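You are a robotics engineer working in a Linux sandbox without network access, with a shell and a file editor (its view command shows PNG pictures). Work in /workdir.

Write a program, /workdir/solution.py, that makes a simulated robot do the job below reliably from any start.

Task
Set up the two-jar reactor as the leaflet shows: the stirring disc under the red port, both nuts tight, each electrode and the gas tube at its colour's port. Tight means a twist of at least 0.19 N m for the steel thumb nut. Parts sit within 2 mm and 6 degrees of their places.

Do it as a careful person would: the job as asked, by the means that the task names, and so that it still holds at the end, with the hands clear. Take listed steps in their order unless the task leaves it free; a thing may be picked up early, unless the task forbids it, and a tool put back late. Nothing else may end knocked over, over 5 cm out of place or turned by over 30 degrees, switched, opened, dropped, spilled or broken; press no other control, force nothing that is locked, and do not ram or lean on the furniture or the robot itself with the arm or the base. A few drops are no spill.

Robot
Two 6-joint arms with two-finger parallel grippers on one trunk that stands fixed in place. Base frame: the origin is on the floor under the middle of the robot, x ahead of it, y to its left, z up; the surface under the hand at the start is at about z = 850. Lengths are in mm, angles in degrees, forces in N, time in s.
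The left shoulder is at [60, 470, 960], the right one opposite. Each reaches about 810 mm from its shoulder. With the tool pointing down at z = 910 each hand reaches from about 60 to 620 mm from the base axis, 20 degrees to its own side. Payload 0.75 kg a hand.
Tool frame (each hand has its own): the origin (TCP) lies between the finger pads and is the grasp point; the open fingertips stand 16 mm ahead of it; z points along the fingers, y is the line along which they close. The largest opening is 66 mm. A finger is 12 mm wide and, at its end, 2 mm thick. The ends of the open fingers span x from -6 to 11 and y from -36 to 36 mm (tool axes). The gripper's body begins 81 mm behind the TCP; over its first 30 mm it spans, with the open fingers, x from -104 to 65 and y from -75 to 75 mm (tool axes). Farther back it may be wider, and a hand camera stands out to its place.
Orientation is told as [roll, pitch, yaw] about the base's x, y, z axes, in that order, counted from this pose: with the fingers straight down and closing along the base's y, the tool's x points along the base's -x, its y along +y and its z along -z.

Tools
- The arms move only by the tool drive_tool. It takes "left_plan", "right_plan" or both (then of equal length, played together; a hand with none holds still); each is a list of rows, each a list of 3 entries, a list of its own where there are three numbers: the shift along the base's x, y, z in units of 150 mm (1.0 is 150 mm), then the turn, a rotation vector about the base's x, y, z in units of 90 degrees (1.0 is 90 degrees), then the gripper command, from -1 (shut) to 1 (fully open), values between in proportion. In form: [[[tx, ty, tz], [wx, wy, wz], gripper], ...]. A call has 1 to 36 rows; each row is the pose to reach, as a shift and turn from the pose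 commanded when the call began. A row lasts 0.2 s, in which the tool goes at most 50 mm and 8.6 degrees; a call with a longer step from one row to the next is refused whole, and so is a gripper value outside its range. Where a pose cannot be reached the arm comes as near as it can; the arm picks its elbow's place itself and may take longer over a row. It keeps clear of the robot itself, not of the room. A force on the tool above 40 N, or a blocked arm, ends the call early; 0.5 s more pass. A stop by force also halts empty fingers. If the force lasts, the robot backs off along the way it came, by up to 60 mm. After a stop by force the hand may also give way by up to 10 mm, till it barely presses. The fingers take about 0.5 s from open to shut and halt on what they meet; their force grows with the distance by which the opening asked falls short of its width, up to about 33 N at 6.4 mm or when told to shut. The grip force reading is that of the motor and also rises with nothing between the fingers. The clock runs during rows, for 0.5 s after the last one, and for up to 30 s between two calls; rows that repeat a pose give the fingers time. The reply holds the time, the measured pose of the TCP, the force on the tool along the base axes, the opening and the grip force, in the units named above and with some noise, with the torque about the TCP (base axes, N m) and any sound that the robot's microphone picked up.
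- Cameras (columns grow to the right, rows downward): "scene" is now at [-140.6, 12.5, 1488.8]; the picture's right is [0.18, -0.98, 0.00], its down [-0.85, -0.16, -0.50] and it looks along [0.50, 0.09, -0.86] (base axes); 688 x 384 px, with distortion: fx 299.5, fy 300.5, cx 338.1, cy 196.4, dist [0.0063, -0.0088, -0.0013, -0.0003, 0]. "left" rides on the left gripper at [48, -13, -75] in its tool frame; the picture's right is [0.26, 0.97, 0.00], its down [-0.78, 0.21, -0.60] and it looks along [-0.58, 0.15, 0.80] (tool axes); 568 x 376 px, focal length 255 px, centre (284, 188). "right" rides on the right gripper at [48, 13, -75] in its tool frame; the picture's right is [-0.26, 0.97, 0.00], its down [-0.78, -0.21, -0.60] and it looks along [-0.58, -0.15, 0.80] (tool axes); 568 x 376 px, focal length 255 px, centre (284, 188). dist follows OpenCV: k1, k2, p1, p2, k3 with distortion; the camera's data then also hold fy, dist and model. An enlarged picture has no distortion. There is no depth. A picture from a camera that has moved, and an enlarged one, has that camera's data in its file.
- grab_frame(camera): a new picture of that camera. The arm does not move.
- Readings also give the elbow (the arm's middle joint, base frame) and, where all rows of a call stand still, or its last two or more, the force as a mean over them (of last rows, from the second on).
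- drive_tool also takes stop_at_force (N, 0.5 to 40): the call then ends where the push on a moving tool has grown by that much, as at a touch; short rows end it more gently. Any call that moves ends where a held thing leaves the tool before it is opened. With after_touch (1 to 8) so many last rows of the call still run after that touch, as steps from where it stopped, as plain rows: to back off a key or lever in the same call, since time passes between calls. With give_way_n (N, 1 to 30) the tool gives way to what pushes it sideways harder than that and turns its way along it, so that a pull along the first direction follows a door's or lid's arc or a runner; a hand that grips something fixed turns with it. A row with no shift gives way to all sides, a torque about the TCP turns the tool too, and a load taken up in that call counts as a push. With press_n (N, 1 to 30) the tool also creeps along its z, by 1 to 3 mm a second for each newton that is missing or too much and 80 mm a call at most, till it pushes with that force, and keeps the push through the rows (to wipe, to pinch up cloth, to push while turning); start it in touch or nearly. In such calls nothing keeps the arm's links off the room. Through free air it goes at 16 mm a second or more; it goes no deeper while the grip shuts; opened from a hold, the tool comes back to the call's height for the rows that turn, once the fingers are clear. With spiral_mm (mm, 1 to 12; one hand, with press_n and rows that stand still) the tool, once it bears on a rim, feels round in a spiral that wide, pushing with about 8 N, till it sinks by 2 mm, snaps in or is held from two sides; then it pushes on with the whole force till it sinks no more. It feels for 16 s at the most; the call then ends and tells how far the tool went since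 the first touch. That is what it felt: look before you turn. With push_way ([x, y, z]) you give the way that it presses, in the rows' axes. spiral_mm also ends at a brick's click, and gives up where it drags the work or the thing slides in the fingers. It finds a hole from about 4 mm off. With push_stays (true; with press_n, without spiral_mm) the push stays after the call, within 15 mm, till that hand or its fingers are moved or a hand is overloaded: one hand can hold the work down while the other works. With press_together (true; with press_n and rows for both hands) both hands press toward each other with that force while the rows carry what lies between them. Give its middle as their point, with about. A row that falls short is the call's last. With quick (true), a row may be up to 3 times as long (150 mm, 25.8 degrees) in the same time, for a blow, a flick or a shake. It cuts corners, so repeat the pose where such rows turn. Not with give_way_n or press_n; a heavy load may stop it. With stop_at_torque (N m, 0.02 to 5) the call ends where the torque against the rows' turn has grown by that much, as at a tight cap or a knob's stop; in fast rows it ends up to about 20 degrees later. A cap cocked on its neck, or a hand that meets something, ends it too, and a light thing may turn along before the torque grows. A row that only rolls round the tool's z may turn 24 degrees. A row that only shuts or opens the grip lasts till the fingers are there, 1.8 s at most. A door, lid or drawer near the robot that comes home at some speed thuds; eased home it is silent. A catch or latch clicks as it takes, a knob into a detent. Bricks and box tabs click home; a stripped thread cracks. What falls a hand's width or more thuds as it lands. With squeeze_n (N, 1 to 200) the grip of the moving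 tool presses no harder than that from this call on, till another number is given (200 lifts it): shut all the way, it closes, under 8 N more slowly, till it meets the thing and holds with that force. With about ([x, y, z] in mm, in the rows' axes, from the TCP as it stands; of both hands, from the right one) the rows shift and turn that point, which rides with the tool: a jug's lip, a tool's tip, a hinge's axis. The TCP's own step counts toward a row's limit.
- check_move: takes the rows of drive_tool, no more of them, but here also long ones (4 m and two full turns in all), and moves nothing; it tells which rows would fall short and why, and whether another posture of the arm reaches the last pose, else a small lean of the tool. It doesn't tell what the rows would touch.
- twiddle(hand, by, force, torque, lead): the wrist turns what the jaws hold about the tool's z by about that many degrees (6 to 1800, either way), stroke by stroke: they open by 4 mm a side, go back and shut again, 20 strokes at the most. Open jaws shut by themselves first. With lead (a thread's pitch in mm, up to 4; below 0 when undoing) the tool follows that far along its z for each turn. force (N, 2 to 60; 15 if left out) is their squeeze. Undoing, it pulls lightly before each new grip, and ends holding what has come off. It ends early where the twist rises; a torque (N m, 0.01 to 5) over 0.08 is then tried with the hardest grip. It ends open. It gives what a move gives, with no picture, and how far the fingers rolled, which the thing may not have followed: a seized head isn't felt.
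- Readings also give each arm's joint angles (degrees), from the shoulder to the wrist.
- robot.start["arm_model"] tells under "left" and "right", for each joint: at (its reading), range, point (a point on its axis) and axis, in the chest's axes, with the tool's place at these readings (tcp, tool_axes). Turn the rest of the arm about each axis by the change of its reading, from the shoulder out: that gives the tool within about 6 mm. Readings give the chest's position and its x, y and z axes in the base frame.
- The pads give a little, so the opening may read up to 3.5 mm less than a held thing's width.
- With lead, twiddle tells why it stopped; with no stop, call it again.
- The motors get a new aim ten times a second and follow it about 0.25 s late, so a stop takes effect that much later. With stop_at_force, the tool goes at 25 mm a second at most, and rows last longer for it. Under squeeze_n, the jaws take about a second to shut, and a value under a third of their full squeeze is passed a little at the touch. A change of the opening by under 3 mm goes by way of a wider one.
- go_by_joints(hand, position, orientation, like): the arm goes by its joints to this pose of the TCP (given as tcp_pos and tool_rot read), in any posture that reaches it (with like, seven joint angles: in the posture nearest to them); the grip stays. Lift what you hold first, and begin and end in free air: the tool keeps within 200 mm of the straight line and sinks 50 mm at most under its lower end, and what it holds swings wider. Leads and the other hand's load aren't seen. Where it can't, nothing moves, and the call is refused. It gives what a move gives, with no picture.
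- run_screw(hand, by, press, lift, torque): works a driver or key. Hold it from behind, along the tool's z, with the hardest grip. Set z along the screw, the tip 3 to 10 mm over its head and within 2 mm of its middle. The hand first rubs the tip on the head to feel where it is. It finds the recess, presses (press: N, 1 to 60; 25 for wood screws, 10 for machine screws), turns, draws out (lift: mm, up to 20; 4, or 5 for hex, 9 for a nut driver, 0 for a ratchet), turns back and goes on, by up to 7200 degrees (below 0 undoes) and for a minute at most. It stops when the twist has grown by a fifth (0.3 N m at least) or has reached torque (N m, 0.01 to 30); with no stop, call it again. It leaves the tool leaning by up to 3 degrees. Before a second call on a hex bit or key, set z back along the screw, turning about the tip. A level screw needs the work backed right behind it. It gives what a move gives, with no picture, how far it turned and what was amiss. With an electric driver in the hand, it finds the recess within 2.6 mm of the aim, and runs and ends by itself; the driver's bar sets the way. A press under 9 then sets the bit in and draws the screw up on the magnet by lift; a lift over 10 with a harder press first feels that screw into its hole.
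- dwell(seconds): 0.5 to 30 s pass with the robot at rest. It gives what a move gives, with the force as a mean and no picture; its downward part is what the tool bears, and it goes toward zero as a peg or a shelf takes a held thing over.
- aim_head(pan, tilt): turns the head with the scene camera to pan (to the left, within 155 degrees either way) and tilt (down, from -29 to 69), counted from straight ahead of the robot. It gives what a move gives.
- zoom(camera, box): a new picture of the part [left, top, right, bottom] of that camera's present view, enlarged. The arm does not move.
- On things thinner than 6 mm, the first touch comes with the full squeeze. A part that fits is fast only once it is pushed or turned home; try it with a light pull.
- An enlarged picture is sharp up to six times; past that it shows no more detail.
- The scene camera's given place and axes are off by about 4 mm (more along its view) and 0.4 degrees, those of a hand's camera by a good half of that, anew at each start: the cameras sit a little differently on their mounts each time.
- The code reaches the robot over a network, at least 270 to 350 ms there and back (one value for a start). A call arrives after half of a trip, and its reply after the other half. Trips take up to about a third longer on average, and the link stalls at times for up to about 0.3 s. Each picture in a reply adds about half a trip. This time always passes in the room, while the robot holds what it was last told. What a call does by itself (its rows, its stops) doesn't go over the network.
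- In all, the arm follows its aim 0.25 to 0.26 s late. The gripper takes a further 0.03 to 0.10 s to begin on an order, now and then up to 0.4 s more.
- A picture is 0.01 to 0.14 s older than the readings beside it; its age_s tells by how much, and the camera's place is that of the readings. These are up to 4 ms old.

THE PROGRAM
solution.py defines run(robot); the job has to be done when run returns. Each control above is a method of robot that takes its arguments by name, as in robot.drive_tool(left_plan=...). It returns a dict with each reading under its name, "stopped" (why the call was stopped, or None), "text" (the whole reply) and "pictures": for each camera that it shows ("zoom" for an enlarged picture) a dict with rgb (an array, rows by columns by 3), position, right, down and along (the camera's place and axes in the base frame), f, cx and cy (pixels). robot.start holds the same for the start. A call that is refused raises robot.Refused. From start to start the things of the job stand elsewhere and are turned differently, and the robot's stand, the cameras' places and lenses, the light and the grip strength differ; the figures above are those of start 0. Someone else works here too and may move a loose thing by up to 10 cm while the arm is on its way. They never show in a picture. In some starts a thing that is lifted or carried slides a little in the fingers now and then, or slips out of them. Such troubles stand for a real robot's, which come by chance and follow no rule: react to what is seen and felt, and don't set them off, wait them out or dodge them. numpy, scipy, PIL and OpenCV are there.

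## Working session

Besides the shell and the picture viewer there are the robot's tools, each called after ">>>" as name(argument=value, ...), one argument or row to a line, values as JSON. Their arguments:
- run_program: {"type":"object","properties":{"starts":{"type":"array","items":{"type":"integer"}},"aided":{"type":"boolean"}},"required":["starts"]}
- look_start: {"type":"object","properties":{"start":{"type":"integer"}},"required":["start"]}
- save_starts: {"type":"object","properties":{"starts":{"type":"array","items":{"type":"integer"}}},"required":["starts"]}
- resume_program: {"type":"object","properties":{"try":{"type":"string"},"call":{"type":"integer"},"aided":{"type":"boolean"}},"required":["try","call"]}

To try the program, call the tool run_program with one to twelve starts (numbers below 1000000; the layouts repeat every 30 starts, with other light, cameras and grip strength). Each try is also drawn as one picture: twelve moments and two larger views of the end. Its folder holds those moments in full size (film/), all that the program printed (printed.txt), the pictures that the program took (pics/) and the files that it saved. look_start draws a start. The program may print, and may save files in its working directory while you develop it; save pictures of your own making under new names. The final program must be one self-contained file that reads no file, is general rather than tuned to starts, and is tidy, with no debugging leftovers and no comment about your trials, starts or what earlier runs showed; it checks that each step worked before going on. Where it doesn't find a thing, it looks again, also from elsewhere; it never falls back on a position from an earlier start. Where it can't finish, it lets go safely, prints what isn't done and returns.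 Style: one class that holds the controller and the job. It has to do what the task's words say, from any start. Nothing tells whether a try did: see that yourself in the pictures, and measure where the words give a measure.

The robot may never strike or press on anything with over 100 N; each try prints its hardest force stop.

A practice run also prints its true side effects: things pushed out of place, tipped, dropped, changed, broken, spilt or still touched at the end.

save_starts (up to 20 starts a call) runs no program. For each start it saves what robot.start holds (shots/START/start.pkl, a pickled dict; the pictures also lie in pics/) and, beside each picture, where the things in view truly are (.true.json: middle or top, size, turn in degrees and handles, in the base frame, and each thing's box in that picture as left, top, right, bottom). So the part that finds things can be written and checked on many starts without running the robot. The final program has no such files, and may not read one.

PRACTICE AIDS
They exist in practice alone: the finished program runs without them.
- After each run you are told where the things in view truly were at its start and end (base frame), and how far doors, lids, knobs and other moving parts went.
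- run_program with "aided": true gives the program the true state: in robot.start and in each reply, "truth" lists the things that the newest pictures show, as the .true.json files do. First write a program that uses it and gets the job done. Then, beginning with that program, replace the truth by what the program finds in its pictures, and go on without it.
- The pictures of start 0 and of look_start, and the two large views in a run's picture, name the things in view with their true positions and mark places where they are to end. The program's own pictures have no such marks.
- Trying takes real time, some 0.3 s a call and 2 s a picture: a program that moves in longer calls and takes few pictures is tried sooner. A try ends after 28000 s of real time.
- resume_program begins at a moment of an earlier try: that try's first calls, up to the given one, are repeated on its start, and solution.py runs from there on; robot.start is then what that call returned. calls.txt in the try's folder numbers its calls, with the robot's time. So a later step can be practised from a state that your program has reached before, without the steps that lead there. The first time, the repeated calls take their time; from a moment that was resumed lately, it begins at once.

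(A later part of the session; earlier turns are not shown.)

```bash
cd /workdir; cat src/e_handling.py | head -520
```

```text
    # ------------------------------------------------------------ planning

    def easiest(self, arm, tools, lift, costs, points, terrain):
        """The least cost of these tool poses, with the way up from them, and its index."""
        options = [(np.inf, 0)]
        for k in np.argsort(costs)[:3]:
            if costs[k] < min(options)[0]:
                room = self.climbing_room(arm, lift @ tools[k], points, terrain)[0]
                if room >= 0:
                    options.append((costs[k] + np.interp(room, [0, 1.5, 9], [90, 35, 0]), k))
        return min(options)

    def plan(self, thing, steps, terrain=None, tight=False):
        """The easiest way to take a thing and to lower it into the seat of one of the steps."""
        name, depth = thing.name, steps[0].depth
        terrain = terrain or self.terrain(thing)
        count = {'lid': 1, 'bridge': 2}.get(name, 24)
        turns = compass(72 if tight and count > 2 else count)
        seats = np.concatenate([step.seat @ compass(count) for step in steps])
        extras = np.repeat([step.cost for step in steps], count)
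        extras = extras + self.unrest * self.dice.random(len(extras))
        low = shift(z=depth + 5 if name == 'disc' and depth else 0)
        lift, hover = shift(z=rise(thing)), shift(z=depth + HOVER)
        opening = min(GRIPS[name].width + (7 if tight else 10), WIDEST)
        best = Record(cost=np.inf)
        for hold in side_holds(name) if fallen(thing) else holds(name, tight):
            picks, places = thing.pose @ turns @ hold.pose, self.stand.pose @ seats @ hold.pose
            points = np.r_[hand_points(opening)[0], carry(inv(hold.pose), skin(thing.solids, 8))]
            for arm in self.arms:
                cost = hold.cost + 4 * max(hold.tilt - steps[0].tilt, 0)
                if cost + extras.min() >= best.cost:
                    continue
                costs = (self.posture_cost(arm, picks, opening, terrain, tight)
                         + self.strain(arm, lift @ picks) / 2)
                costs[cost + extras.min() + costs >= best.cost] = np.inf
                taking, i = self.easiest(arm, picks, lift, costs, points, terrain)
                if taking == np.inf:
                    continue
                costs = (self.posture_cost(arm, low @ places, opening - 4, terrain)
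                         + self.strain(arm, hover @ places) + extras)
                giving, j = self.easiest(arm, places, hover, costs, points, terrain)
                if cost + taking + giving < best.cost:
                    best = Record(arm=arm, thing=thing, cost=cost + taking + giving, hold=hold,
                                  turn=turns[i], seat=seats[j], depth=depth, opening=opening)
        return best

    def scene_at(self, step):
        """The things as they will stand when a step comes."""
        before = self.todo[:[s is step for s in self.todo].index(True)]
        gone = {s.name for s in before} - {step.name}
        return ([self.stand, *self.placed] + [b for b in self.loose if b.name not in gone]
                + [part(s.name, self.stand.pose @ s.seat) for s in before])

    def free_holes(self, name):
        """The holes in the lid and those in the rack in which a slender part may wait."""
        back = inv(self.stand.pose)
        if name == 'bridge':
            return [[], [place(name, back @ shift(*SLOTS[name][0]), LEG_DEPTH)]]
        port = self.stand.pose @ LID_SEAT @ shift(*PORTS['blue'], LID_TOP)
        taken = [middle(b)[:2] for b in self.loose + self.placed if stands_in_hole(b)]
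        return [[place(name, back @ hole @ shift(z=-SHAFTS[name]), SHAFTS[name])
                 for hole in holes if all(norm(spot - hole[:2, 3]) > 15 for spot in taken)]
                for holes in ([port], [shift(*at, RACK_TOP) for at in RACK_SLOTS])]

    def stopovers(self, thing):
        """Lists of places where a thing may be set down on its way: upright, or still lying."""
        name, back = thing.name, inv(self.stand.pose)
        if name == 'lid':
            return [[place(name, back @ shift(LID_CLEAR_X, thing.pose[Y, 3]), 0)]]
        if name in SLENDER_PARTS:
            flat = resting_poses(name, True)[0]
            laid_out = [place(name, back @ spot @ flat, 0) for spot in OPEN_SPOTS]
            return self.free_holes(name) + [laid_out] * fallen(thing)
        rests = [np.eye(4)[None]]
        if lean(thing.pose) > 45 and LOOKS[name].lying:
            rests.append(resting_poses(name, True)[[7, 9, 11]])
        terrain, points = self.terrain(thing), skin(thing.solids, 8)
        return [[place(name, back @ pose, 0) for at in SPARE_SPOTS for pose in shift(*at) @ poses
                 if clearance(terrain, carry(pose, points), -1).min() > 8] for poses in rests]

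    def detour(self, thing, step):
        """The easiest way to a place from which the thing is easily taken for its step."""
        now, later = self.terrain(thing), self.terrain(thing, self.scene_at(step))
        ways = [Record(cost=np.inf)]
        for spots in self.stopovers(thing):
            for spot in spots:
                there = part(thing.name, self.stand.pose @ spot.seat)
                goals = sum(self.free_holes(thing.name), []) if fallen(there) else [step]
                spot.cost = self.plan(there, goals, later).cost
            spots = sorted(spots, key=lambda spot: spot.cost)[:8]
            if spots and spots[0].cost < 2 * AWKWARD:
                ways.append(self.plan(thing, spots, now))
                if ways[-1].cost < spots[0].cost + AWKWARD:
                    break
                if thing.name in SMALL_PARTS + SLENDER_PARTS:
                    ways.append(self.plan(thing, spots, now, True))
        return min(ways, key=lambda way: way.cost)

    # ------------------------------------------------------------ picking

    def examine(self, arm, thing, like):
        """Looks at a thing from close by and corrects its pose."""
        arm.opening = WIDEST
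        long = thing.name in LONG_PARTS
        for distance, doubt in ((70, 3), (120, 6)):
            self.travel(arm, self.vantage(arm, top_of(thing), distance + 40 * long, like))
            self.look(arm)
            if self.recognise(arm, thing, doubt + 3 * long).good:
                return
        self.forget(thing)
        raise Trouble('the %s is not where it was' % thing.name)

    def take(self, way):
        """Grips a thing and lifts it free."""
        arm, thing = way.arm, way.thing
        self.trace('plan', thing.name, arm.name, way.hold.tilt, way.cost, thing.pose, way.seat, way.hold.sway)
        on_thing = way.turn @ way.hold.pose
        for _ in range(2):
            self.examine(arm, thing, thing.pose @ on_thing)
            over = overhang(thing, thing.pose @ on_thing) + 5
            arm.opening = way.opening
            self.travel(arm, shift(z=over + 8) @ thing.pose @ on_thing)
            seen = self.recognise(arm, thing, 1.5)
            if seen.count <= 25 or seen.score > .6 * LOOKS[thing.name].match:
                break
        goal = thing.pose @ on_thing
        self.settle(arm, shift(z=over) @ goal, 1.5, 4)
        self.glide(arm, shift(z=3) @ goal, 8, rest=CREEP_ROWS)
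        self.settle(arm, goal, 1.2, 1)
        self.grip(arm, 0)
        self.trace('grip', gap(self.tool(arm), goal), arm.width)
        if not fits(thing.name, arm.width):
            self.grip(arm, way.opening)
            self.glide(arm, shift(z=over + 10) @ goal)
            self.forget(thing)
            raise Trouble('the fingers missed the ' + thing.name)
        held = inv(self.tool(arm)) @ thing.pose @ way.turn
        held[Y, 3] -= point(held @ way.hold.pose, PAD_MIDDLE, 0, 10)[Y]
        arm.held, arm.sway = part(thing.name, held), abs(way.hold.sway)
        arm.source = thing.pose @ way.turn, rise(thing) - 10 if stands_in_hole(thing) else 0
        self.loose = without(self.loose, thing)
        self.glide(arm, shift(z=rise(thing)) @ self.tool(arm), 8)
        self.check_hold(arm)
        self.checkpoint()

    def hook(self, spots, tilts, pull, terrain):
        """The arm and the pose in which its shut fingertips best reach one of the spots to pull.

        The tool leans toward where it pulls, or the fingertips would dig in.
        """
        yaws, tilts = (a.ravel() * DEG for a in np.meshgrid(range(-70, 71, 10), tilts))
        turns = (spin(Z, np.arctan2(-pull[Y], -pull[X]) + yaws) @ spin(Y, -tilts) @ DOWN
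                 @ shift(1 - FINGER_EDGE, 0, -FINGER_TIP))
        options = []
        for arm in self.arms:
            for tools in shift(*np.transpose(spots))[:, None] @ turns:
                costs = (self.posture_cost(arm, tools, 0, terrain) + 5 * (abs(yaws) + tilts)
                         + self.posture_cost(arm, shift(*pull) @ tools, 0, terrain))
                options.append(Record(arm=arm, tool=tools[costs.argmin()], cost=costs.min()))
        return min(options, key=lambda option: option.cost)

    def drag(self, arm, tool, pull, pressing=False):
        """Sets the shut fingertips down and pulls; tells how far they went."""
        arm.opening = 0
        self.travel(arm, shift(z=12) @ tool)
        self.settle(arm, shift(z=2) @ tool, 1, 2)
        options = dict(press_n=4, push_way=self.downward(arm)) if pressing else {}
        self.send(arm, [arm.read] * 5, **options)
        tool = self.tool(arm)
        stopped = self.glide(arm, shift(*pull) @ tool, 4, rest=2, **options)
        drawn = gap(self.tool(arm), tool)[:3]
        self.trace('dragged', gap(self.tool(arm), tool), arm.force, stopped)
        if not (stopped or pressing):
            self.glide(arm, shift(*drawn - pull) @ self.tool(arm), 4)
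        self.glide(arm, shift(z=20) @ self.tool(arm), 8)
        return drawn

    def pull_out(self):
        """Draws the lid away from the rack, with the shut fingertips hooked in its ports.

        An end that overhangs the mat would tip under them, so it is first towed in by the other.
        """
        for lid in [b for b in self.loose if b.name == 'lid' and b.pose[Z, 3] < 10] * 6:
            ports = carry(lid.pose, np.array([[*at, LID_TOP] for at in PORTS.values()]))
            ports = [min(end, key=lambda port: port[X]) for end in (ports[:2], ports[2:])]
            other, port = sorted(ports, key=lambda port: port[X])
            pull = np.array([max(LID_CLEAR_X - 16 - port[X], -45), 0, 0])
            if pull[X] > -8:
                return
            over, outward = past_mat(port)
            if over > -6:
                other, port, pull = port, other, -min(over + 20, 45) * outward
                pull[X] += np.clip(LID_CLEAR_X - 16 - port[X], -20, 0)
            way = self.hook([port], range(25, 46, 5), pull, self.terrain(lid))
            self.trace('pull', way.arm.name, way.tool, way.cost, pull)
            if way.cost == np.inf:
                if clearance(self.terrain(things=[self.board]), extent(lid), -20).min() < 0:
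                    raise Trouble('the lid lies under the rack')
                return
            before = lid.pose
            self.examine(way.arm, lid, way.tool)
            other, port = carry(lid.pose @ inv(before), np.array([other, port]))
            tool = lid.pose @ inv(before) @ way.tool
            drawn = self.drag(way.arm, tool, pull, True)
            swing = np.cross(unit(port - other), drawn)[Z] / LID_TRAIL
            lid.pose = motion(np.r_[drawn[:2], 0, 0, 0, swing], port) @ lid.pose
            self.examine(way.arm, lid, tool)

    def draw_board(self):
        """Draws the rack's end of the board a little nearer, away from what lies close by it."""
        between = (np.array(RACK_SLOTS[1:]) + RACK_SLOTS[:-1]) / 2
        way = self.hook([(x + 26, y, RACK_TOP - 17) for x, y in between], (0, 5, 10, 15),
                        unit(BOARD_PULL), self.terrain())
        self.trace('pull', way.arm.name, way.tool, way.cost, BOARD_PULL)
        self.board_drawn = True
        if way.cost < np.inf:
            way.arm.opening = WIDEST
            self.travel(way.arm, self.vantage(way.arm, point(way.tool), 90, way.tool))
            self.look(way.arm)
            self.drag(way.arm, way.tool, BOARD_PULL)
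            self.follow_board()

    # ------------------------------------------------------------ placing

    def measure_held(self, arm):
        """Corrects the pose of the held part in the hand, where it may have slid.

        The flat disc's outline tells little of a slight tilt, so only a large one counts for it.
        A bushing's short head may also be wedged askew between the pads.
        """
        view = self.picture(arm, carry(self.tool(arm), extent(arm.held)), 5)
        tool = self.tool(arm)
        thing, = moved([arm.held], tool)
        pivot = point(tool, PAD_MIDDLE, 0, 10)
        give = .03 if thing.name == 'disc' else 1
        askew = max(arm.sway, 16 * (thing.name == 'bushing'))
        tries = []
        for slide, turn, sway in ((1.5, 3 * give, arm.sway), (5, 10 * give, askew), (4, 25, askew)):
            cov = spread((slide, .4 + sway / 20, slide), (give + sway / 2, turn, .7))
            tries.append(search([view], [thing], pivot, turned_spread(cov, tool), self.things()))
            found = tries[np.argmax([t.score / 1.15 ** k for k, t in enumerate(tries)])]
            if len(tries) > 1 and found.score > .5:
                break
        thing.pose = motion(found.step, pivot) @ thing.pose
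        self.trace('held', view, [thing], *tries)
        if found.score < .3:
            raise Trouble('the %s is not seen in the hand' % thing.name)
        arm.held.pose = inv(tool) @ thing.pose

    def peek(self, arm, over, marks):
        """A tool pose near over, and turned like it, from which the marks show past the part."""
        offsets = np.r_[grid((-90, 91), (-90, 91), 15), grid((-90, 91), (-90, 91), 15, 25)]
        view = view_of(self.robot.start['pictures'][arm.name], over @ arm.mount)
        spots = (marks - offsets[:, None]).reshape(-1, 3)
        covers = [body('fingers', finger_covers(arm.width), over), *moved([arm.held], over)]
        shown = in_frame(view, project(view, spots), 15) & ~hidden(covers, view.pose[:3, 3], spots)
        tools = shift(*offsets.T) @ over
        room = clearance(self.terrain(), carry(tools, extent(arm.held)), 8).min(1)
        costs = (self.posture_cost(arm, tools, arm.width, self.terrain()) + 100 * (room < 9)
                 + norm(offsets, axis=1) / 6 - 40 * shown.reshape(len(offsets), -1).mean(1))
        return tools[costs.argmin()] if np.isfinite(costs.min()) else over

    def find_seat(self, arm, seat, marks):
        """The seat as this hand sees it, and a close view of it; follows the stand if it slid."""
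        hosts = [self.stand] + [b for b in self.placed if b.name in ('lid', 'bushing')]
        others = self.things(*hosts) + (moved([arm.held], self.tool(arm)) if arm.held else [])
        centre = marks.mean(0)
        wide, close = self.look(arm), self.picture(arm, marks, 22)
        for slide, turn, least, match in ((2.5, 1, 30, .4), (14, 5, 200, .5)):
            cov = spread((slide, slide, .4), (.15, .15, turn))
            found = search([wide, close], hosts, centre, cov, others)
            self.trace('host', close, moved(hosts, motion(found.step, centre)), found)
            if found.count > least and found.score > match:
                break
        else:
            return seat, close
        slide = motion(found.step * [1, 1, 0, 0, 0, 1], centre)
        if norm(found.step[:2]) + 100 * abs(found.step[5]) > 1.5:
            self.slide_stand(slide)
        return shift(z=found.step[Z]) @ slide @ seat, close

    def line_up(self, arm, seat, depth):
        """Brings the held part over its seat; gives the seat as this hand sees it."""
        marks = carry(shift(z=depth) @ seat, mouth_marks(arm.held.name))
        hover = shift(z=depth + HOVER)
        self.travel(arm, self.peek(arm, hover @ seat @ inv(arm.held.pose), marks), 30)
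        self.measure_held(arm)
        if (abs(point(inv(self.stand.pose) @ seat)[:2]) < STAND[0].b[:2]).all():
            seat = self.find_seat(arm, seat, marks)[0]
        else:
            self.look(arm)
        self.travel(arm, hover @ seat @ inv(arm.held.pose), 20)
        return seat

    def downward(self, arm):
        """The true way down, in the axes of the readings."""
        lower = self.reading_for(arm, shift(z=-5) @ self.tool(arm))
        return unit(lower[:3, 3] - arm.read[:3, 3]).tolist()

    def miss(self, arm, seat):
        """How far the held part is from its seat."""
        return gap(self.tool(arm) @ arm.held.pose, seat)

    def sink(self, arm, seat, drop):
        """Lowers the held part by drop and steers it toward the axis of its seat."""
        step = self.miss(arm, seat) * [-.8, -.8, 0, 0, 0, -.8] - [0, 0, drop, 0, 0, 0]
        tool = self.tool(arm)
        return self.glide(arm, motion(step, (tool @ arm.held.pose)[:3, 3]) @ tool, 4, eager=0)

    def insert(self, arm, seat, mouths):
        """Lowers the held part into its seat, slowly at the heights where it enters an opening.

        Where it bears on a rim, it is lifted, measured anew and set down a little to one side.
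        """
        self.settle(arm, shift(z=mouths[0] + 9) @ seat @ inv(arm.held.pose), 1.2, 3)
        self.check_hold(arm)
        heading = np.arctan2(*self.tool(arm)[1::-1, X])
        for peck in PECKS:
            aim = shift(*point(spin(Z, heading), *peck)) @ seat
            height, slack, free = self.miss(arm, seat)[Z], 0., max(arm.force[Z], 0)
            for _ in range(40):
                mouth = max([m for m in mouths if m - 2.5 < height], default=-9)
                drop = np.clip(min(height - mouth - 6, height + 1), 2.2, 12)
                if self.sink(arm, aim, drop):
                    self.check_hold(arm)
                    raise Trouble('the %s was stopped on its way in' % arm.held.name)
                before, height = height, self.miss(arm, seat)[Z]
                slack = slack + drop - (before - height) if before - height < .5 * drop else 0
                self.trace('down', self.miss(arm, aim), slack, arm.force)
                at_rim = min(abs(height - np.array(mouths))) < 2.5
                most = 4 if height < 1.5 else 6 if height < 3 or at_rim else 13
                if height < -1.5 or slack > most or arm.force[Z] - free > HARDEST_PUSH:
                    break
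            if arm.held.name == 'jar' and 3 < height < mouths[0] + 2:
                self.send(arm, [arm.read] * 2, press_n=4, spiral_mm=3, push_way=self.downward(arm))
                height, slack = self.miss(arm, seat)[Z] - 1, 0
                self.trace('spiral', self.miss(arm, aim), self.reply['stopped'])
            tips = carry(inv(seat) @ self.tool(arm), fingertips(arm.width))[:, Z].min()
            on_tips = tips < mouths[0] + 2 and arm.held.name not in ON_STUDS
            self.drive(arm, [np.array([0, 0, max(slack - 1, 0), 0, 0, 0])])
            if arm.held.name == 'bushing' and height < mouths[0] / 2:
                self.measure_held(arm)
                height = self.miss(arm, seat)[Z]
                self.trace('again', self.miss(arm, seat), on_tips)
            if height < 3 or (on_tips and height < mouths[0] / 2):
                return
            self.settle(arm, shift(z=height + 8) @ aim @ inv(arm.held.pose), 3, 2.5)
            self.trace('stall', height)
            if on_tips:
                raise Trouble('the %s has slid too deep into the fingers' % arm.held.name)
            self.measure_held(arm)
        raise Trouble('the %s does not go in' % arm.held.name)

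    def drop_in(self, arm, seat, depth):
        """Lowers the disc into the jar as far as the fingers fit, and lets it go level."""
        fingers = carry(inv(arm.held.pose), hand_points(GRIPS['disc'].width + 2.5)[0])
        dip = fingers[norm(fingers[:, :2], axis=1) > JAR_BORE - 1.5, Z].min() - 1
        goal = shift(z=depth - dip) @ seat @ inv(arm.held.pose)
        self.settle(arm, shift(z=dip) @ goal, 1, 3)
        self.check_hold(arm)
        self.glide(arm, shift(z=4) @ goal, 6, rest=CREEP_ROWS)
        self.settle(arm, goal, .7, 1.5)
        self.trace('over', self.miss(arm, seat), arm.force, dip)
        self.release(arm, 2.5, dip + 12)

    def release(self, arm, play=8, clear=12):
        """Opens the fingers and lifts them off the part."""
        thing, = moved([arm.held], self.tool(arm))
        self.grip(arm, GRIPS[thing.name].width + play)
        arm.held = None
        if thing.name == 'bridge':
            self.glide(arm, self.tool(arm) @ shift(z=-25), 8)
        self.glide(arm, shift(z=overhang(thing, self.tool(arm)) + clear) @ self.tool(arm), 8)

    def set_down(self, arm, seat, depth):
        """Puts the held part into a seat of that depth, or on the ground, and gives that part."""
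        name = arm.held.name
        seat = self.line_up(arm, seat, depth)
        if name == 'disc' and depth:
            self.drop_in(arm, seat, depth)
        elif depth:
            shelf = [RACK_SHELF - seat[Z, 3]] if name in SLENDER_PARTS and seat[Z, 3] < 20 else []
            self.insert(arm, seat, [depth, SECOND_MOUTH.get(name, depth), *shelf])
            self.release(arm)
        else:
            self.glide(arm, shift(z=3) @ seat @ inv(arm.held.pose), 5, rest=CREEP_ROWS)
            self.settle(arm, shift(z=-.8) @ seat @ inv(arm.held.pose), 2, 1.2)
            self.release(arm)
        self.loose.append(part(name, seat))
        return self.loose[-1]

    def rock(self, arm, seat):
        """Tips the held jar to four sides in free air, so that a disc on its edge falls over.

        The last of them is the side that will lie under the red port.
        """
        x, y, _ = point(inv(seat), *PORTS['red'])
        sides = spin(Z, np.arctan2(y, x) + np.array([90, -90, 180, 0]) * DEG)
        tips = np.r_[[np.eye(4)], sides @ spin(Y, 42 * DEG) @ inv(sides)]
        places = shift(*grid((-150, 51), (-250, 251), 50, 150).T)[:, None] @ compass(12)
        tools = places.reshape(-1, 1, 4, 4) @ tips @ inv(arm.held.pose)
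        costs = self.posture_cost(arm, tools.reshape(-1, 4, 4), WIDEST, self.terrain())
        upright, *tipped = tools[np.minimum(costs, 1e4).reshape(-1, len(tips)).sum(1).argmin()]
        self.travel(arm, upright)
        for tool in tipped:
            self.travel(arm, tool)
            self.travel(arm, upright)

    def shift_to(self, way, rocked=False):
        self.take(way)
        if rocked:
            self.rock(way.arm, way.seat)
        return self.set_down(way.arm, self.stand.pose @ way.seat, way.depth)

    def nearer_arm(self, pose):
        return min(self.arms, key=lambda arm: norm(arm.base[:2, 3] - pose[:2, 3]))

    def sighting(self, arm, thing, like):
        """Looks at a part that should sit in the reactor; gives the fit if it shows about there.

        From one side a disc on its edge may look like a flat one, so it has to pass in two views.
        """
        arm.opening = WIDEST
        disc = thing.name == 'disc'
        cov = spread((8, 8, .6), 1) if disc else spread((1.3, 1.3, 2.5), (2, 2, .5))
        on_stand, passed = inv(self.stand.pose) @ thing.pose, 0
        for distance, turn in ((70, 0), (70, 80), (120, -40), (120, 20)):
            thing.pose = self.stand.pose @ on_stand
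            distance += 40 * (disc or thing.name in LONG_PARTS)
            self.travel(arm, self.vantage(arm, top_of(thing), distance, spin(Z, turn * DEG) @ like))
            seat, view = self.find_seat(arm, thing.pose, extent(thing))
            found = search([view], [part(thing.name, seat)], point(seat), cov, self.things(thing))
            found.pose = motion(found.step, point(seat)) @ seat
            self.trace('sits_' + thing.name, view, [part(thing.name, found.pose)], found)
            flat = found.score * found.count > FLAT_MATCH
            passed += flat if disc else confirms(thing.name, found)
            if passed == (2 if disc else 1):
                return found
        return None

    # ------------------------------------------------------------ the nuts

    def nut_grip(self, arm, nut):
        """The most upright tool pose that the arm reaches on a nut that is down on the lid."""
        spot = nut.pose[:2, 3]
        outward = np.arctan2(*(spot - arm.base[:2, 3])[::-1])
        for tilt in np.arange(0, 30) * DEG:
            tool = (shift(*spot, POST_TOP + LID_TOP + 8.5) @ spin(Z, outward) @ spin(Y, -tilt)
                    @ DOWN @ shift(z=3.5 - FINGER_TIP))
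            over = shift(z=21) @ tool
            if min(self.rough_joints(arm, over)[2], self.joints_for(arm, over)[2]) > 25 * DEG:
                break
        return tool

    def nut_height(self, arm, nut):
        """Looks at a nut on its stud, corrects its place and tells how high it is over the lid."""
        seen = self.sighting(arm, nut, self.nut_grip(arm, nut))
        if not seen:
            self.forget(nut)
            raise Trouble('the nut is not seen on its stud')
        nut.pose = shift(*seen.pose[:2, 3], nut.pose[Z, 3])
        return np.clip(seen.pose[Z, 3] - POST_TOP - LID_TOP, 0, NUT_DROP)

    def reset_aim(self, arm):
        """Commands the present pose outright, so that the commanded pose is known exactly."""
        pose = arm.read
        turn = Rotation.from_matrix(pose[:3, :3] @ DOWN[:3, :3].T).as_euler('xyz', degrees=True)
        with suppress(self.robot.Refused):
            self.note(self.robot.go_by_joints(
                hand=arm.name, position=list(pose[:3, 3] + arm.shoulder), orientation=list(turn),
                like=self.reply[arm.name + '_joint angles']))
            arm.aim = pose

    def roll(self, arm, angle, pace, **options):
        """Turns the last joint alone to an angle, by pace a row; tells why it was stopped."""
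        turn = angle - inverse(arm.read)[5]
        turns = np.linspace(0, turn, min(2 + int(abs(turn) / pace), 36))
        return self.drive(arm, np.outer(turns, np.r_[0, 0, 0, arm.aim[:3, Z]]), **options)

    def close_on_nut(self, arm, tool, opening):
        """Grips a nut on its stud."""
        self.settle(arm, tool, 1, 1.3)
        self.grip(arm, opening)
        self.trace('gripped', gap(self.tool(arm), tool), arm.width, arm.force)
        if arm.width < GRIPS['nut'].width - 3:
            raise Trouble('the fingers missed the nut on its stud')

    def leave_nut(self, arm):
        """Opens the fingers and lifts them straight up."""
        self.grip(arm, NUT_OPENING)
        self.glide(arm, shift(z=17) @ self.tool(arm), 8)

    def over_nut(self, arm, nut):
        """Looks at a nut and brings the open fingers over it; gives its height and the grip."""
        height = self.nut_height(arm, nut)
        tool = self.nut_grip(arm, nut)
        arm.opening = NUT_OPENING
        self.travel(arm, shift(z=height + 16) @ tool)
        self.reset_aim(arm)
        self.trace('screw', arm.name, lean(tool @ DOWN), height)
        return height, tool

    def run_down(self, arm, nut):
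        """Turns a nut down its stud with a light grip, stroke by stroke, till it resists.

        The hand bears down a little, so that it can't lift the nut off before the thread takes.
        A stroke that ends off the stud's axis has dragged the stand, so the nut is looked at anew.
        """
        height, tool = self.over_nut(arm, nut)
        swing = min(1.6 * np.arcsin(6 / max(lean(tool @ DOWN), 6)), 140 * DEG)
        for _ in range(int((height + 4) / PITCH * np.pi / swing) + 2):
            rest = self.joints_for(arm, tool)[5]
            self.grip(arm, NUT_OPENING)
            self.glide(arm, shift(z=height + 7) @ tool @ spin(Z, inverse(arm.read)[5] - rest), 8)
            self.roll(arm, -swing, 23 * DEG)
            start = shift(z=height) @ tool @ spin(Z, -swing - rest)
            self.trace('back', gap(self.tool(arm), start), arm.twist)
            self.close_on_nut(arm, start, GRIPS['nut'].width - 4.5)
            self.glide(arm, shift(z=-1) @ self.tool(arm))
```

```bash
cd /workdir; sed -n 520,760p src/e_handling.py
```

```text
            self.glide(arm, shift(z=-1) @ self.tool(arm))
            stopped = self.roll(arm, swing, (18 if height > 1.5 else 8) * DEG, stop_at_torque=.15)
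            height = max(height - PITCH * (inverse(arm.read)[5] + swing) / (2 * np.pi), 0)
            nut.pose[Z, 3] = POST_TOP + LID_TOP + height
            self.trace('turned', (inverse(arm.read)[5] + swing) / DEG, height, gap(self.tool(arm), tool)[:3], arm.twist, arm.force, (stopped or '')[-90:-50])
            if stopped:
                break
            if norm(gap(self.tool(arm), tool)[:2]) > 4:
                self.leave_nut(arm)
                height, tool = self.over_nut(arm, nut)
        self.leave_nut(arm)

    def tighten(self, arm, nut):
        """Turns a nut by small steps with the full grip; gives the most twist that it bore.

        A weak grip slips on the knurl, so it is taken anew, each time nearer to the pads' edge.
        """
        height = self.nut_height(arm, nut)
        borne = 0
        for inset in (1.5, 0, -2):
            tool = shift(z=height / 2 - 1.5) @ self.nut_grip(arm, nut) @ shift(-inset)
            arm.opening = NUT_OPENING
            self.travel(arm, shift(z=15) @ tool)
            self.close_on_nut(arm, tool, 0)
            step = 2 * DEG * np.r_[-inset * arm.read[:3, Y], arm.read[:3, Z]]
            last = 0
            for _ in range(25):
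                stopped = self.drive(arm, [step] * 2)
                borne, last = max(borne, (last + arm.twist) / 2), arm.twist
                self.trace('tight', inverse(arm.read)[5] / DEG, arm.twist, gap(self.tool(arm), tool)[:3], stopped)
                if stopped or borne > WANTED_TWIST or not fits('nut', arm.width):
                    break
            self.leave_nut(arm)
            if borne > LEAST_TWIST or borne < LEAST_TWIST / 2:
                break
        return borne

    def screw_on(self, nut):
        """Runs a nut that sits on its stud down to the lid and tightens it."""
        arm = self.nearer_arm(nut.pose)
        self.run_down(arm, nut)
        twist = self.tighten(arm, nut)
        if twist < LEAST_TWIST:
            raise Trouble('the nut does not get tight')
        nut.pose[Z, 3] = POST_TOP + LID_TOP
        if self.nut_height(arm, nut) > 2.5:
            raise Trouble('the nut is not seen down on the lid')
        print('A nut is tightened with %.2f N m.' % twist)

    # ------------------------------------------------------------ the job

    def make_room(self):
        """Moves the small parts that the growing reactor would shut in."""
        self.look_for(SMALL_PARTS)
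        for thing in [b for b in self.loose if b.name in SMALL_PARTS]:
            steps = [s for s in self.todo if s.name == thing.name]
            cost = min(self.plan(thing, [step], self.terrain(thing, self.scene_at(step))).cost
                       for step in steps)
            if cost > AWKWARD:
                way = self.detour(thing, steps[-1])
                by_rack = thing.pose[X, 3] > 50 and thing.pose[Y, 3] < -100
                if min(cost, way.cost) > 2 * AWKWARD and by_rack and not self.board_drawn:
                    self.draw_board()
                    return self.make_room()
                if way.cost + 10 < cost:
                    self.shift_to(way)

    def check_seated(self, arm, thing):
        """Makes sure by a picture that a part sits where it was put."""
        seen = self.sighting(arm, thing, self.tool(arm))
        if not seen:
            self.forget(thing)
            raise Trouble('the %s is not seen in its place' % thing.name)
        aside = abs(seen.step[:2]).max() * (thing.name != 'disc')
        if max(aside, seen.step[Z]) > 2.5 or norm(seen.step[3:5]) > 5 * DEG:
            thing.pose = seen.pose
            raise Trouble('the %s does not sit right' % thing.name)

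    def count_in(self, step, thing, seat):
        """Counts a part to the reactor."""
        step.part = part(thing.name, self.stand.pose @ seat)
        self.loose = without(self.loose, thing)
        self.placed.append(step.part)

    def fell_in(self, step):
        """Whether a part that was lost near its seat is seen to sit there."""
        thing, wish = part(step.name, self.stand.pose @ step.seat), self.wish
        if not self.missing(step.name) or norm(thing.pose[:2, 3] - self.lost_at) > 40:
            return False
        self.loose.append(thing)
        try:
            self.check_seated(self.nearer_arm(thing.pose), thing)
        except Trouble:
            self.wish = wish
            return False
        self.count_in(step, thing, step.seat)
        return True

    def put_in(self, step):
        """Fetches a part, by way of a better place if it lies awkwardly, and seats it."""
        at_hand = step.name in SMALL_PARTS and any(b.name == step.name for b in self.loose)
        self.look_for([step.name], 4 if at_hand else 24)
        things = [b for b in self.loose if b.name == step.name]
        if not things:
            raise Trouble('a %s is not found' % step.name)
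        self.pull_out()
        seat = point(self.stand.pose @ step.seat)
        things = [b for b in things
                  if norm(point(b.pose) - seat) < 20 or b.pose[Z, 3] > POST_TOP] or things
        way = min((self.plan(thing, [step]) for thing in things), key=lambda way: way.cost)
        if step.name == 'disc' and lean(things[0].pose) > 5:
            way.cost += 2 * AWKWARD
        for _ in range(1 + fallen(things[0])):
            if way.cost > AWKWARD:
                other = min((self.detour(b, step) for b in things), key=lambda way: way.cost)
                if other.cost + 10 < way.cost:
                    things = [self.shift_to(other)]
                    way = self.plan(things[0], [step])
        if way.cost == np.inf:
            way = self.plan(things[0], [step], tight=True)
        if way.cost == np.inf:
            for thing in things:
                self.forget(thing)
            raise Trouble('there is no way to take the ' + step.name)
        thing = self.shift_to(way, step.rocked)
        if step.name != 'disc':
            self.check_seated(way.arm, thing)
        self.count_in(step, thing, way.seat)

    def rock_first(self, disc):
        """Puts a step before the others, in which the disc's jar is rocked and seated again."""
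        jar = min((b for b in self.placed if b.name == 'jar'),
                  key=lambda jar: norm(point(jar.pose) - point(disc.pose)))
        self.placed = without(self.placed, jar)
        self.loose.append(jar)
        self.todo.insert(0, place('jar', inv(self.stand.pose) @ jar.pose, WELL_TOP - FLOOR))
        self.todo[0].rocked = True
        self.rockings += 1

    def do_step(self):
        """Does the next step of the leaflet, or what is left of it."""
        step = self.todo[0]
        if not any(b is step.part for b in self.placed) and not self.fell_in(step):
            self.put_in(step)
        if step.name == 'nut':
            self.screw_on(step.part)
        if step.name == 'disc':
            arm = self.nearer_arm(step.part.pose)
            if not self.sighting(arm, step.part, DOWN):
                if self.rockings < ROCKINGS:
                    return self.rock_first(step.part)
                print('The disc was let go inside its jar, but is not seen to lie flat.')
        self.step_done()
        self.todo.pop(0)

    def let_go(self):
        """Empties the hands: what they hold goes back to where it was taken from."""
        for arm in self.arms:
            if arm.held:
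                self.grip(arm, 0)
                if fits(arm.held.name, arm.width):
                    with suppress(Trouble, self.robot.Refused):
                        self.set_down(arm, *arm.source)
            if arm.held:
                if fits(arm.held.name, arm.width):
                    with suppress(Trouble, self.robot.Refused):
                        self.lay_down(arm)
                self.forget(*moved([arm.held], self.tool(arm)))
                self.release(arm)

    def lay_down(self, arm):
        """Lowers the held part to a free spot far from the table's edge, however it is held."""
        thing, = moved([arm.held], self.tool(arm))
        foot = np.r_[middle(thing)[:2], extent(thing)[:, Z].min()]
        spots = np.array([(x, y, 1) for x, y in SPARE_SPOTS if x >= 0])
        tools = shift(*(spots - foot).T) @ self.tool(arm)
        room = clearance(self.terrain(), carry(tools, extent(arm.held))).min(1)
        costs = self.posture_cost(arm, tools, arm.width, self.terrain()) - 5 * room
        self.travel(arm, shift(z=10) @ tools[costs.argmin()], 20)
        self.look(arm)
        self.settle(arm, shift(z=-1) @ tools[costs.argmin()], 3, 1.2)

    def persist(self, action, *arguments):
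        """Does something, and after a mishap again, each time a little differently."""
        for attempt in range(ATTEMPTS):
            self.unrest = 5 * attempt
            try:
                return action(*arguments)
            except (Trouble, self.robot.Refused) as trouble:
                print('Mishap: %s.' % trouble)
                self.trace('trouble', trouble)
                self.let_go()
                with suppress(Trouble, self.robot.Refused):
                    self.follow_board()
        raise Trouble('%d attempts have failed' % ATTEMPTS)

    def survey(self):
        """Finds the board, calibrates the arms and finds the parts."""
        self.find_stand()
        for arm in self.arms:
            self.persist(self.calibrate, arm)
        self.persist(self.look_for, LOOKS)
        self.unknown = []

    def work(self):
        """Does the steps of the leaflet in their order."""
        try:
            self.survey()
            with suppress(Trouble):
                self.persist(self.pull_out)
                self.persist(self.make_room)
            while self.todo:
                self.persist(self.do_step)
            print('All steps of the leaflet are done.')
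        except (Trouble, self.robot.Refused) as trouble:
            print('Stopped: %s.' % trouble)
            print('Not done:', ', '.join(step.name for step in self.todo))
        for arm in self.arms:
            with suppress(Trouble, self.robot.Refused):
                self.park(arm)

    def trace(self, *items):
        pass

    def checkpoint(self):
        pass

    def step_done(self):
        pass


def run(robot):
    Reactor(robot).work()
```

```bash
cd /workdir; cat src/c_vision.py
```

```text
# ---------------------------------------------------------------- fitting outlines to pictures

DIRECTIONS = compass(8)[:, :2, X].astype(np.float32)


def view_of(picture, pose):
    """A picture with its lens, its camera's pose and what hides things in it."""
    return Record(rgb=picture['rgb'], focal=picture['f'], pose=pose, covers=[], maps={},
                  centre=np.array([picture['cx'], picture['cy']]))


def told_pose(picture):
    return framed(np.c_[picture['right'], picture['down'], picture['along']], picture['position'])


def project(view, points):
    axes = view.pose[:3, :3].T
    local = axes @ points.reshape(-1, 3).T - axes @ view.pose[:3, 3:]
    pixels = view.focal * local[:2] / np.maximum(local[2], 1) + view.centre[:, None]
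    return pixels.T.reshape(points.shape[:-1] + (2,))


def in_frame(view, pixels, border=3):
    return ((pixels > border) & (pixels < np.array(view.rgb.shape[1::-1]) - border)).all(-1)


def edge_field(rgb, blur):
    """Squared colour gradient as a vector of twice its angle, so that its sign doesn't count."""
    smooth = cv2.GaussianBlur(np.sqrt(rgb.astype(np.float32) + 8), (0, 0), blur)
    gx, gy = (cv2.Scharr(smooth, cv2.CV_32F, k, 1 - k, scale=1 / 32) for k in (1, 0))
    add = np.ones((1, 3), np.float32)
    return np.dstack([cv2.transform(gx * gx - gy * gy, add), cv2.transform(2 * gx * gy, add)])


def edges(view, blur):
    """The view's edge field in units of its grain."""
    if blur not in view.maps:
        field = edge_field(view.rgb, blur)
        view.maps[blur] = field / (6 * np.median(norm(field[::3, ::3], axis=2)) + 1e-4 / blur ** 2)
    return view.maps[blur]


def softened(field):
    """An edge field in which all clear edges count alike."""
    return field / (np.hypot(field[..., :1], field[..., 1:]) + 2)


def doubled(normals):
    x, y = normals[..., 0], normals[..., 1]
    return np.stack([x * x - y * y, 2 * x * y], -1)


def sample(image, pixels, method=cv2.INTER_LINEAR):
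    pixels = pixels.astype(np.float32)
    return cv2.remap(image, pixels[..., 0], pixels[..., 1], method)


def posed_outline(bodies, eye):
    points, tangents = [], []
    for b in bodies:
        p, t = outline(b.solids, point(inv(b.pose), *eye))
        points.append(carry(b.pose, p))
        tangents.append(t @ b.pose[:3, :3].T)
    return np.vstack(points), np.vstack(tangents)


def contour(view, bodies, others=()):
    """Points and tangents of the bodies' outlines that show in the view."""
    eye = view.pose[:3, 3]
    points, tangents = posed_outline(bodies, eye)
    shown = in_frame(view, project(view, points))
    shown[shown] = ~hidden([*bodies, *others, *view.covers], eye, points[shown])
    return points[shown], tangents[shown]


def pixel_normals(view, points, tangents):
    pixels = project(view, points)
    along = unit(project(view, points + .01 * tangents) - pixels)
    return pixels, along[..., ::-1] * [-1, 1]


def edge_peaks(view, pixels, normals, reach, blur):
    """Offsets and strengths of the edges that cross the normals within reach."""
    steps = np.arange(-reach, reach + .1, .5)
    field = sample(edges(view, blur), pixels[:, None] + steps[:, None] * normals[:, None],
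                   cv2.INTER_CUBIC)
    across = (field * doubled(normals)[:, None]).sum(2)
    before, at, after = across[:, :-2], across[:, 1:-1], across[:, 2:]
    peak = (at > before) & (at >= after) & (at > .75 * norm(field[:, 1:-1], axis=2))
    offset = steps[1:-1] + .25 * (before - after) / np.minimum(before - 2 * at + after, -1e-9)
    at = np.where(peak, at, 0)
    return np.where(peak, offset, 0), at / (at + 1.5) * (1 + .15 * np.log1p(at ** .5))


def edges_within(view, reach):
    """For each of 8 directions, the clearest edge across it within reach pixels."""
    if ('within', reach) not in view.maps:
        field = softened(edges(view, 1.))
        planes = np.maximum(DIRECTIONS @ field.reshape(-1, 2).T, 0).reshape(8, *field.shape[:2])
        form = cv2.getStructuringElement(cv2.MORPH_ELLIPSE, (2 * reach + 1,) * 2)
        planes = np.array([cv2.dilate(plane ** 2, form) for plane in planes])
        planes -= .4 * planes.mean(0)
        planes[:, [0, -1]] = planes[:, :, [0, -1]] = planes.mean()
        view.maps['within', reach] = planes
    return view.maps['within', reach]


def edge_shares(view, pixels, normals, reach):
    """For each row of pixels, the share with an edge across its normal within reach."""
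    direction = (doubled(normals) @ DIRECTIONS.T).argmax(-1)
    u, v = (np.clip(pixels[..., k] + .5, 0, view.rgb.shape[1 - k] - 1).astype(int) for k in (0, 1))
    return edges_within(view, reach)[direction, v, u].mean(-1)


def pixel_slopes(view, points, normals, pivot):
    """How far each pixel moves along its normal when the points shift and turn about pivot."""
    local = (points - view.pose[:3, 3]) @ view.pose[:3, :3]
    ray = np.c_[normals, -(normals * local[:, :2]).sum(1) / local[:, 2]] * view.focal / local[:, 2:]
    ray = ray @ view.pose[:3, :3].T
    return np.c_[ray, np.cross(points - pivot, ray)]


def motion(step, pivot):
    return nudged(shift(*pivot), step) @ shift(*-pivot)


def moved(bodies, T):
    return [body(b.name, b.solids, T @ b.pose) for b in bodies]


def leaders(points, apart, most):
    """The indices of the first few points that keep apart from each other."""
    rest, chosen = np.arange(len(points)), []
    while len(rest) and len(chosen) < most:
        chosen.append(rest[0])
        rest = rest[norm(points[rest] - points[rest[0]], axis=1) > apart]
    return chosen


def rough_steps(view, bodies, pivot, cov, others=()):
    """Searches the view for the bodies as far as cov allows, with ever narrower tolerance."""
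    points, tangents = contour(view, bodies, others)
    if len(points) < 8:
        return np.zeros((1, 6))
    dice = np.random.default_rng(0)
    keep = dice.permutation(len(points))[:250]
    points, normals = points[keep], pixel_normals(view, points[keep], tangents[keep])[1]
    root = np.linalg.cholesky(cov)
    slopes = pixel_slopes(view, points, normals, pivot) @ root / len(points) ** .5
    sizes, ways = np.linalg.svd(slopes, full_matrices=False)[1:]
    best, scatter = np.zeros((1, 6)), np.full(6, 1.2)
    for reach in (9, 6, 4, 3, 2, 1):
        if reach > max(sizes[0], 1):
            continue
        volume = np.maximum(2 * scatter * sizes / reach, 1).prod()
        count = int(min(60 * len(best) ** .5 * volume, 5000))
        tries = np.r_[best, np.resize(best, (count, 6)) + scatter * dice.normal(size=(count, 6))]
        steps = tries @ ways @ root.T
        turns = Rotation.from_rotvec(steps[:, 3:]).as_matrix()
        pixels = project(view, (points - pivot) @ turns.swapaxes(1, 2) + steps[:, None, :3] + pivot)
        score = edge_shares(view, pixels, normals, reach) - .002 * (tries ** 2).sum(1)
        tries = tries[np.argsort(-score)]
        best = np.r_[tries[leaders(tries * sizes, 3, 6)], tries[:5 * reach]]
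        scatter = np.minimum(.4 * reach / sizes, .6)
    return best[leaders(best * sizes, 3, 5)] @ ways @ root.T


FINE = ((4, 1.), (2.5, 1.), (1.5, .7))
COARSE = ((5, 1.2),) + FINE


def fit(views, bodies, pivot, cov, others=(), step=np.zeros(6), rounds=FINE):
    """The rigid step about pivot that lays the bodies' outlines on the views' edges.

    cov tells how far off the bodies may be. The result holds the step, its covariance, the share
    of the outline that lies on an edge, and the number of outline points in view.
    """
    prior = inv(cov)
    for reach, blur in rounds:
        T = motion(step, pivot)
        found = []
        for view in views:
            points, tangents = contour(view, moved(bodies, T), others)
            if len(points):
                pixels, normals = pixel_normals(view, points, tangents)
                found.append((view, carry(inv(T), points), pixels, normals,
                              *edge_peaks(view, pixels, normals, reach + 1, blur)))
        for width in reach * np.array([.7, .5, .35]):
            T = motion(step, pivot)
            weight, pull, hits, count = prior.copy(), -prior @ step, 0., 0
            for view, points, pixels, normals, offsets, strengths in found:
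                points = carry(T, points)
                misses = offsets - ((project(view, points) - pixels) * normals).sum(1)[:, None]
                trust = strengths / (1 + (misses / width) ** 2) ** 2
                pick = np.arange(len(points)), trust.argmax(1)
                slopes = pixel_slopes(view, points, normals, pivot + step[:3])
                weighted = slopes.T * trust[pick] / (4 * width) ** 2
                weight += weighted @ slopes
                pull += weighted @ misses[pick]
                near = abs(misses[pick]) < max(1, view.focal / 700)
                hits += np.minimum(strengths[pick], 1) @ near
                count += len(points)
            step = step + np.linalg.solve(weight, pull)
    return Record(step=step, cov=inv(weight), score=hits / max(count, 1), count=count)


def search(views, bodies, pivot, cov, others=()):
    """Like fit, for bodies that may be many pixels off in the first view."""
    options = []
    for step in rough_steps(views[0], bodies, pivot, cov, others):
        options.append(fit(views, bodies, pivot, cov, others, step, COARSE))
        if options[-1].score > .68:
            break
    return max(options, key=lambda found: found.score - .004 * found.step @ inv(cov) @ found.step)


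def votes(view, bodies, spots, tile, shades=(), most=60):
    """The share of the bodies' outline that lies on edges when they are shifted to each spot."""
    if 'soft' not in view.maps:
        view.maps['soft'] = softened(edges(view, 1.))
    shares = np.zeros(len(spots))
    tiles = spots[:, :2] // tile @ [1, 1000]
    for here in (tiles == k for k in np.unique(tiles)):
        centre = spots[here].mean(0)
        eye = view.pose[:3, 3] - centre
        points, tangents = posed_outline(bodies, eye)
        shown = np.flatnonzero(~hidden([*bodies, *shades], eye, points))
        shown = shown[np.linspace(0, len(shown) - 1, min(most, len(shown))).astype(int)]
        normals = doubled(pixel_normals(view, points[shown] + centre, tangents[shown])[1])
        field = sample(view.maps['soft'], project(view, points[shown] + spots[here, None]))
        shares[here] = np.einsum('ijk,jk->i', field, normals) / len(shown)
    return shares


def board_place(view, bodies, shades):
    """The pose of the work frame in the base frame, by a view of the scene camera."""
    spots = np.stack(np.meshgrid(np.arange(150, 620, 5.), np.arange(-300, 400, 5.), MAT_HEIGHT),
                     -1).reshape(-1, 3)
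    origin = spots[votes(view, bodies, spots, 120, shades, 500).argmax()]
    T = shift(*origin)
    found = fit([view], moved(bodies, T), origin, spread((5, 5, 3), .4), moved(shades, T))
    return motion(found.step, origin) @ T, found.score


# ---------------------------------------------------------------- finding the loose parts

def past_mat(spots):
    """How far spots lie outside the mat, and the way out across its nearest edge."""
    over = spots @ MAT.normals[[0, 1, 3, 4]].T - MAT.bounds[[0, 1, 3, 4]]
    return over.max(-1), MAT.normals[[0, 1, 3, 4]][over.argmax(-1)]


def free_ground(terrain, step, room):
    """Spots on the mat and on the table around it with that much room about them."""
    spots = grid((-110, 300), (-520, 600), step)
    spots[:, Z] = np.where(past_mat(spots)[0] < 0, 0, TABLE)
    return spots[clearance(terrain, spots * [1, 1, 0] + 2 * UP) >= min(room, MARGINS[-1])]


def ledges(terrain, step, room):
    """Spots on top of things with that much room about them."""
    spots = grid((-110, 130), (-400, 400), step)
    spots[:, Z] = terrain[0][cells_of(spots)]
    return spots[(spots[:, Z] > 5) & (clearance(terrain, spots, -1) >= min(room, MARGINS[-1]))]


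def in_sight(view, points, things):
    """Which points the view shows from near enough and steeply enough."""
    eye = view.pose[:3, 3]
    distance = norm(eye - points, axis=1)
    shown = (in_frame(view, project(view, points), 8) & (distance < 420)
             & (eye[Z] - points[:, Z] > .55 * distance))
    shown[shown] = ~hidden([*things, *view.covers], eye, points[shown])
    return shown


def near_colour(view, points, colour, reach):
    """Which points show within reach of a patch of that colour."""
    hsv = cv2.cvtColor(view.rgb, cv2.COLOR_RGB2HSV)
    mask = sum(cv2.inRange(hsv, low, high) for low, high in COLOURS[colour])
    mask = cv2.morphologyEx(mask, cv2.MORPH_OPEN, np.ones((2, 2), np.uint8))
    apart = cv2.distanceTransform((mask == 0).astype(np.uint8), cv2.DIST_L2, 3)
    u, v = np.clip(project(view, points).round().astype(int), 0, np.array(mask.shape[::-1]) - 1).T
    return apart[v, u] < reach * view.focal / norm(points - view.pose[:3, 3], axis=1) + 1


def resting_poses(name, lying):
    """The ways in which a part may stand or lie with its mark over the origin."""
    look = LOOKS[name]
    headings = compass(18 if name in ('jar', *SMALL_PARTS) else 90)
    if lying:
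        return headings @ shift(z=look.lying) @ spin(Y, np.pi / 2) @ shift(*-look.mark)
    return headings @ shift(*-look.mark[:2]) if name == 'lid' else np.eye(4)[None]


def hints(view, name, spots, poses, things):
    """The places and poses at which the view may show a part, the likeliest first."""
    look = LOOKS[name]
    marks = spots + point(poses[0], *look.mark)
    likely = in_sight(view, marks, [])
    if look.colour:
        likely[likely] = near_colour(view, marks[likely], look.colour, look.reach)
    spots, marks = spots[likely], marks[likely]
    shares = np.array([votes(view, [part(name, pose)], spots, 80) for pose in poses])
    best = shares.max(0)
    order = np.argsort(-best)[:(best > look.hint).sum()]
    order = order[in_sight(view, marks[order], things)]
    found = []
    for k in order[leaders(spots[order], .7 * GRIPS[name].width, 4)]:
        found.append(part(name, shift(*spots[k]) @ poses[shares[:, k].argmax()]))
        found[-1].share = best[k]
    return found


def flank_shares(view, solids, poses):
    """For each pose, how well the flanks of the round solids lie on edges."""
    marks = [(spot, s.b - s.a, side * s.radius) for s in solids for side in (-1, 1)
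             for spot in np.linspace(s.a, s.b, int(norm(s.b - s.a) / 7) + 2)[1:-1]]
    points, axes, radii = map(np.array, zip(*marks))
    points, axes = carry(poses, points), unit(axes) @ poses[:, :3, :3].swapaxes(1, 2)
    points += radii[:, None] * unit(np.cross(axes, points - view.pose[:3, 3]))
    pixels, normals = pixel_normals(view, points, axes)
    return edge_shares(view, pixels, normals, 2)


def tumbled(view, name, terrain, around, things):
    """Poses in which the view may show a slender part that has fallen against other things.

    Poses that show its colour and just touch the terrain are ranked by the edges at its flanks.
    """
    look, solids = LOOKS[name], SHAPES[name]
    cells = 4. * np.indices((100, 100, 80)).reshape(3, -1).T + [*around - 200, -110]
    air = cells[:, Z] - terrain[0][cells_of(cells)]
    tinted = (air > -2) & (cells[:, Z] < 140) & in_sight(view, cells, [])
    tinted[tinted] = near_colour(view, cells[tinted], look.colour, 1.5)
    places = np.flatnonzero(tinted)
    places = places[in_sight(view, cells[places], things)]
    turns = shift(np.zeros(9000 if name == 'bridge' else 1200))
    turns[:, :3, :3] = Rotation.random(len(turns), random_state=0).as_matrix()
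    turns = turns @ shift(*-look.mark)
    at, turn = (a.ravel() for a in np.meshgrid(places[::len(places) // 2500 + 1],
                                               np.arange(len(turns))))

    def cells_at(spot):
        offsets = (point(turns, *spot) / 4).round().astype(int) @ [8000, 80, 1]
        return (at + offsets[turn]) % len(cells)

    for spot in TINTED_POINTS[name]:
        keep = tinted[cells_at(spot)]
        at, turn = at[keep], turn[keep]
    gaps = np.min([air[cells_at(spot)] - s.radius
                   for s in solids for spot in np.linspace(s.a, s.b, 3)], axis=0)
    keep = np.flatnonzero(abs(gaps + 2) < 3.5)
    keep = keep[::len(keep) // 60000 + 1]
    poses = shift(*cells[at[keep]].T) @ turns[turn[keep]]
    poses = poses[np.argsort(-flank_shares(view, solids, poses))[:600]]
    ends = np.c_[point(poses), point(poses, *look.mark)]
    found = [matched(view, part(name, pose), things, 3) for pose in poses[leaders(ends, 16, 10)]]
    found.sort(key=lambda one: -one.score)
    return [part(name, one.pose) for one in found[:3] if one.score > .3]


def leanings(thing):
    """The poses that a thing may have at its place: lying any way round, or leaning off the mat."""
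    if thing.name in SMALL_PARTS and lean(thing.pose) > 45:
        centre = shift(*middle(thing))
        return centre @ compass(16) @ inv(centre) @ thing.pose
    foot = skin(thing.solids[:1], 8)[:, X].max()
    spot = thing.pose[:3, 3]
    over, outward = past_mat(spot)
    if thing.name not in ('jar', 'collar', 'disc') or not -8 < over < foot + 3:
        return [thing.pose]
    over = np.clip(over, 0, foot)
    slope = -TABLE / (foot + over)
    tipped = np.r_[0, 0, -slope * over, slope * np.cross(UP, outward)]
    flat = shift(*spot[:2])
    return flat, shift(z=TABLE) @ flat, nudged(flat, tipped)


def matched(view, thing, others, doubt):
    """The best fit of a resting thing to a close view, no farther off than about doubt."""
    options = []
    for guess in (part(thing.name, pose) for pose in leanings(thing)):
        centre, tilt = middle(guess), lean(guess.pose)
        if thing.name in SLENDER_PARTS and tilt > 4:
            cov = spread((doubt, doubt, 1 if 80 < tilt < 100 else doubt), 5)
        elif 2 < tilt < 45:
            cov = spread((doubt, doubt, 1.2), (5, 5, 2))
        else:
            cov = spread((doubt, doubt, .6), (.6, .6, 6))
        found = search([view], [guess], centre, cov, others)
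        found.pose = motion(found.step, centre) @ guess.pose
        options.append(found)
    return max(options, key=lambda found: found.score)


def dark_share(view, thing, others):
    """How much of a thing's face shows dark and colourless in the view."""
    points = carry(thing.pose, skin(thing.solids, 1.2))
    pixels, eye = project(view, points), view.pose[:3, 3]
    shown = in_frame(view, pixels) & ~hidden([thing, *others, *view.covers], eye, points)
    colours = sample(view.rgb, pixels[None])[0]
    dark = (colours.max(1) < 130) & (np.ptp(colours, axis=1) < 35)
    return (dark & shown).sum() / max(shown.sum(), 1)


def confirms(name, found):
    """Whether a fit shows that a part is where it is expected."""
    return found.count > 25 and found.score > LOOKS[name].expected


def convincing(view, name, found, others):
    """Whether a fit shows a part where none was known."""
    look, thing = LOOKS[name], part(name, found.pose)
    mark = carry(found.pose, look.mark[None])
    if found.count <= 25 or found.score <= look.match:
        return False
    if look.colour and not near_colour(view, mark, look.colour, look.reach)[0]:
        return False
    if look.colour == 'black' and found.score + dark_share(view, thing, others) < 1.4:
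        return False
    return all(matched(view, part(other, found.pose), others, 3).score < found.score
               for other in LOOK_ALIKES.get(name, ()))
```

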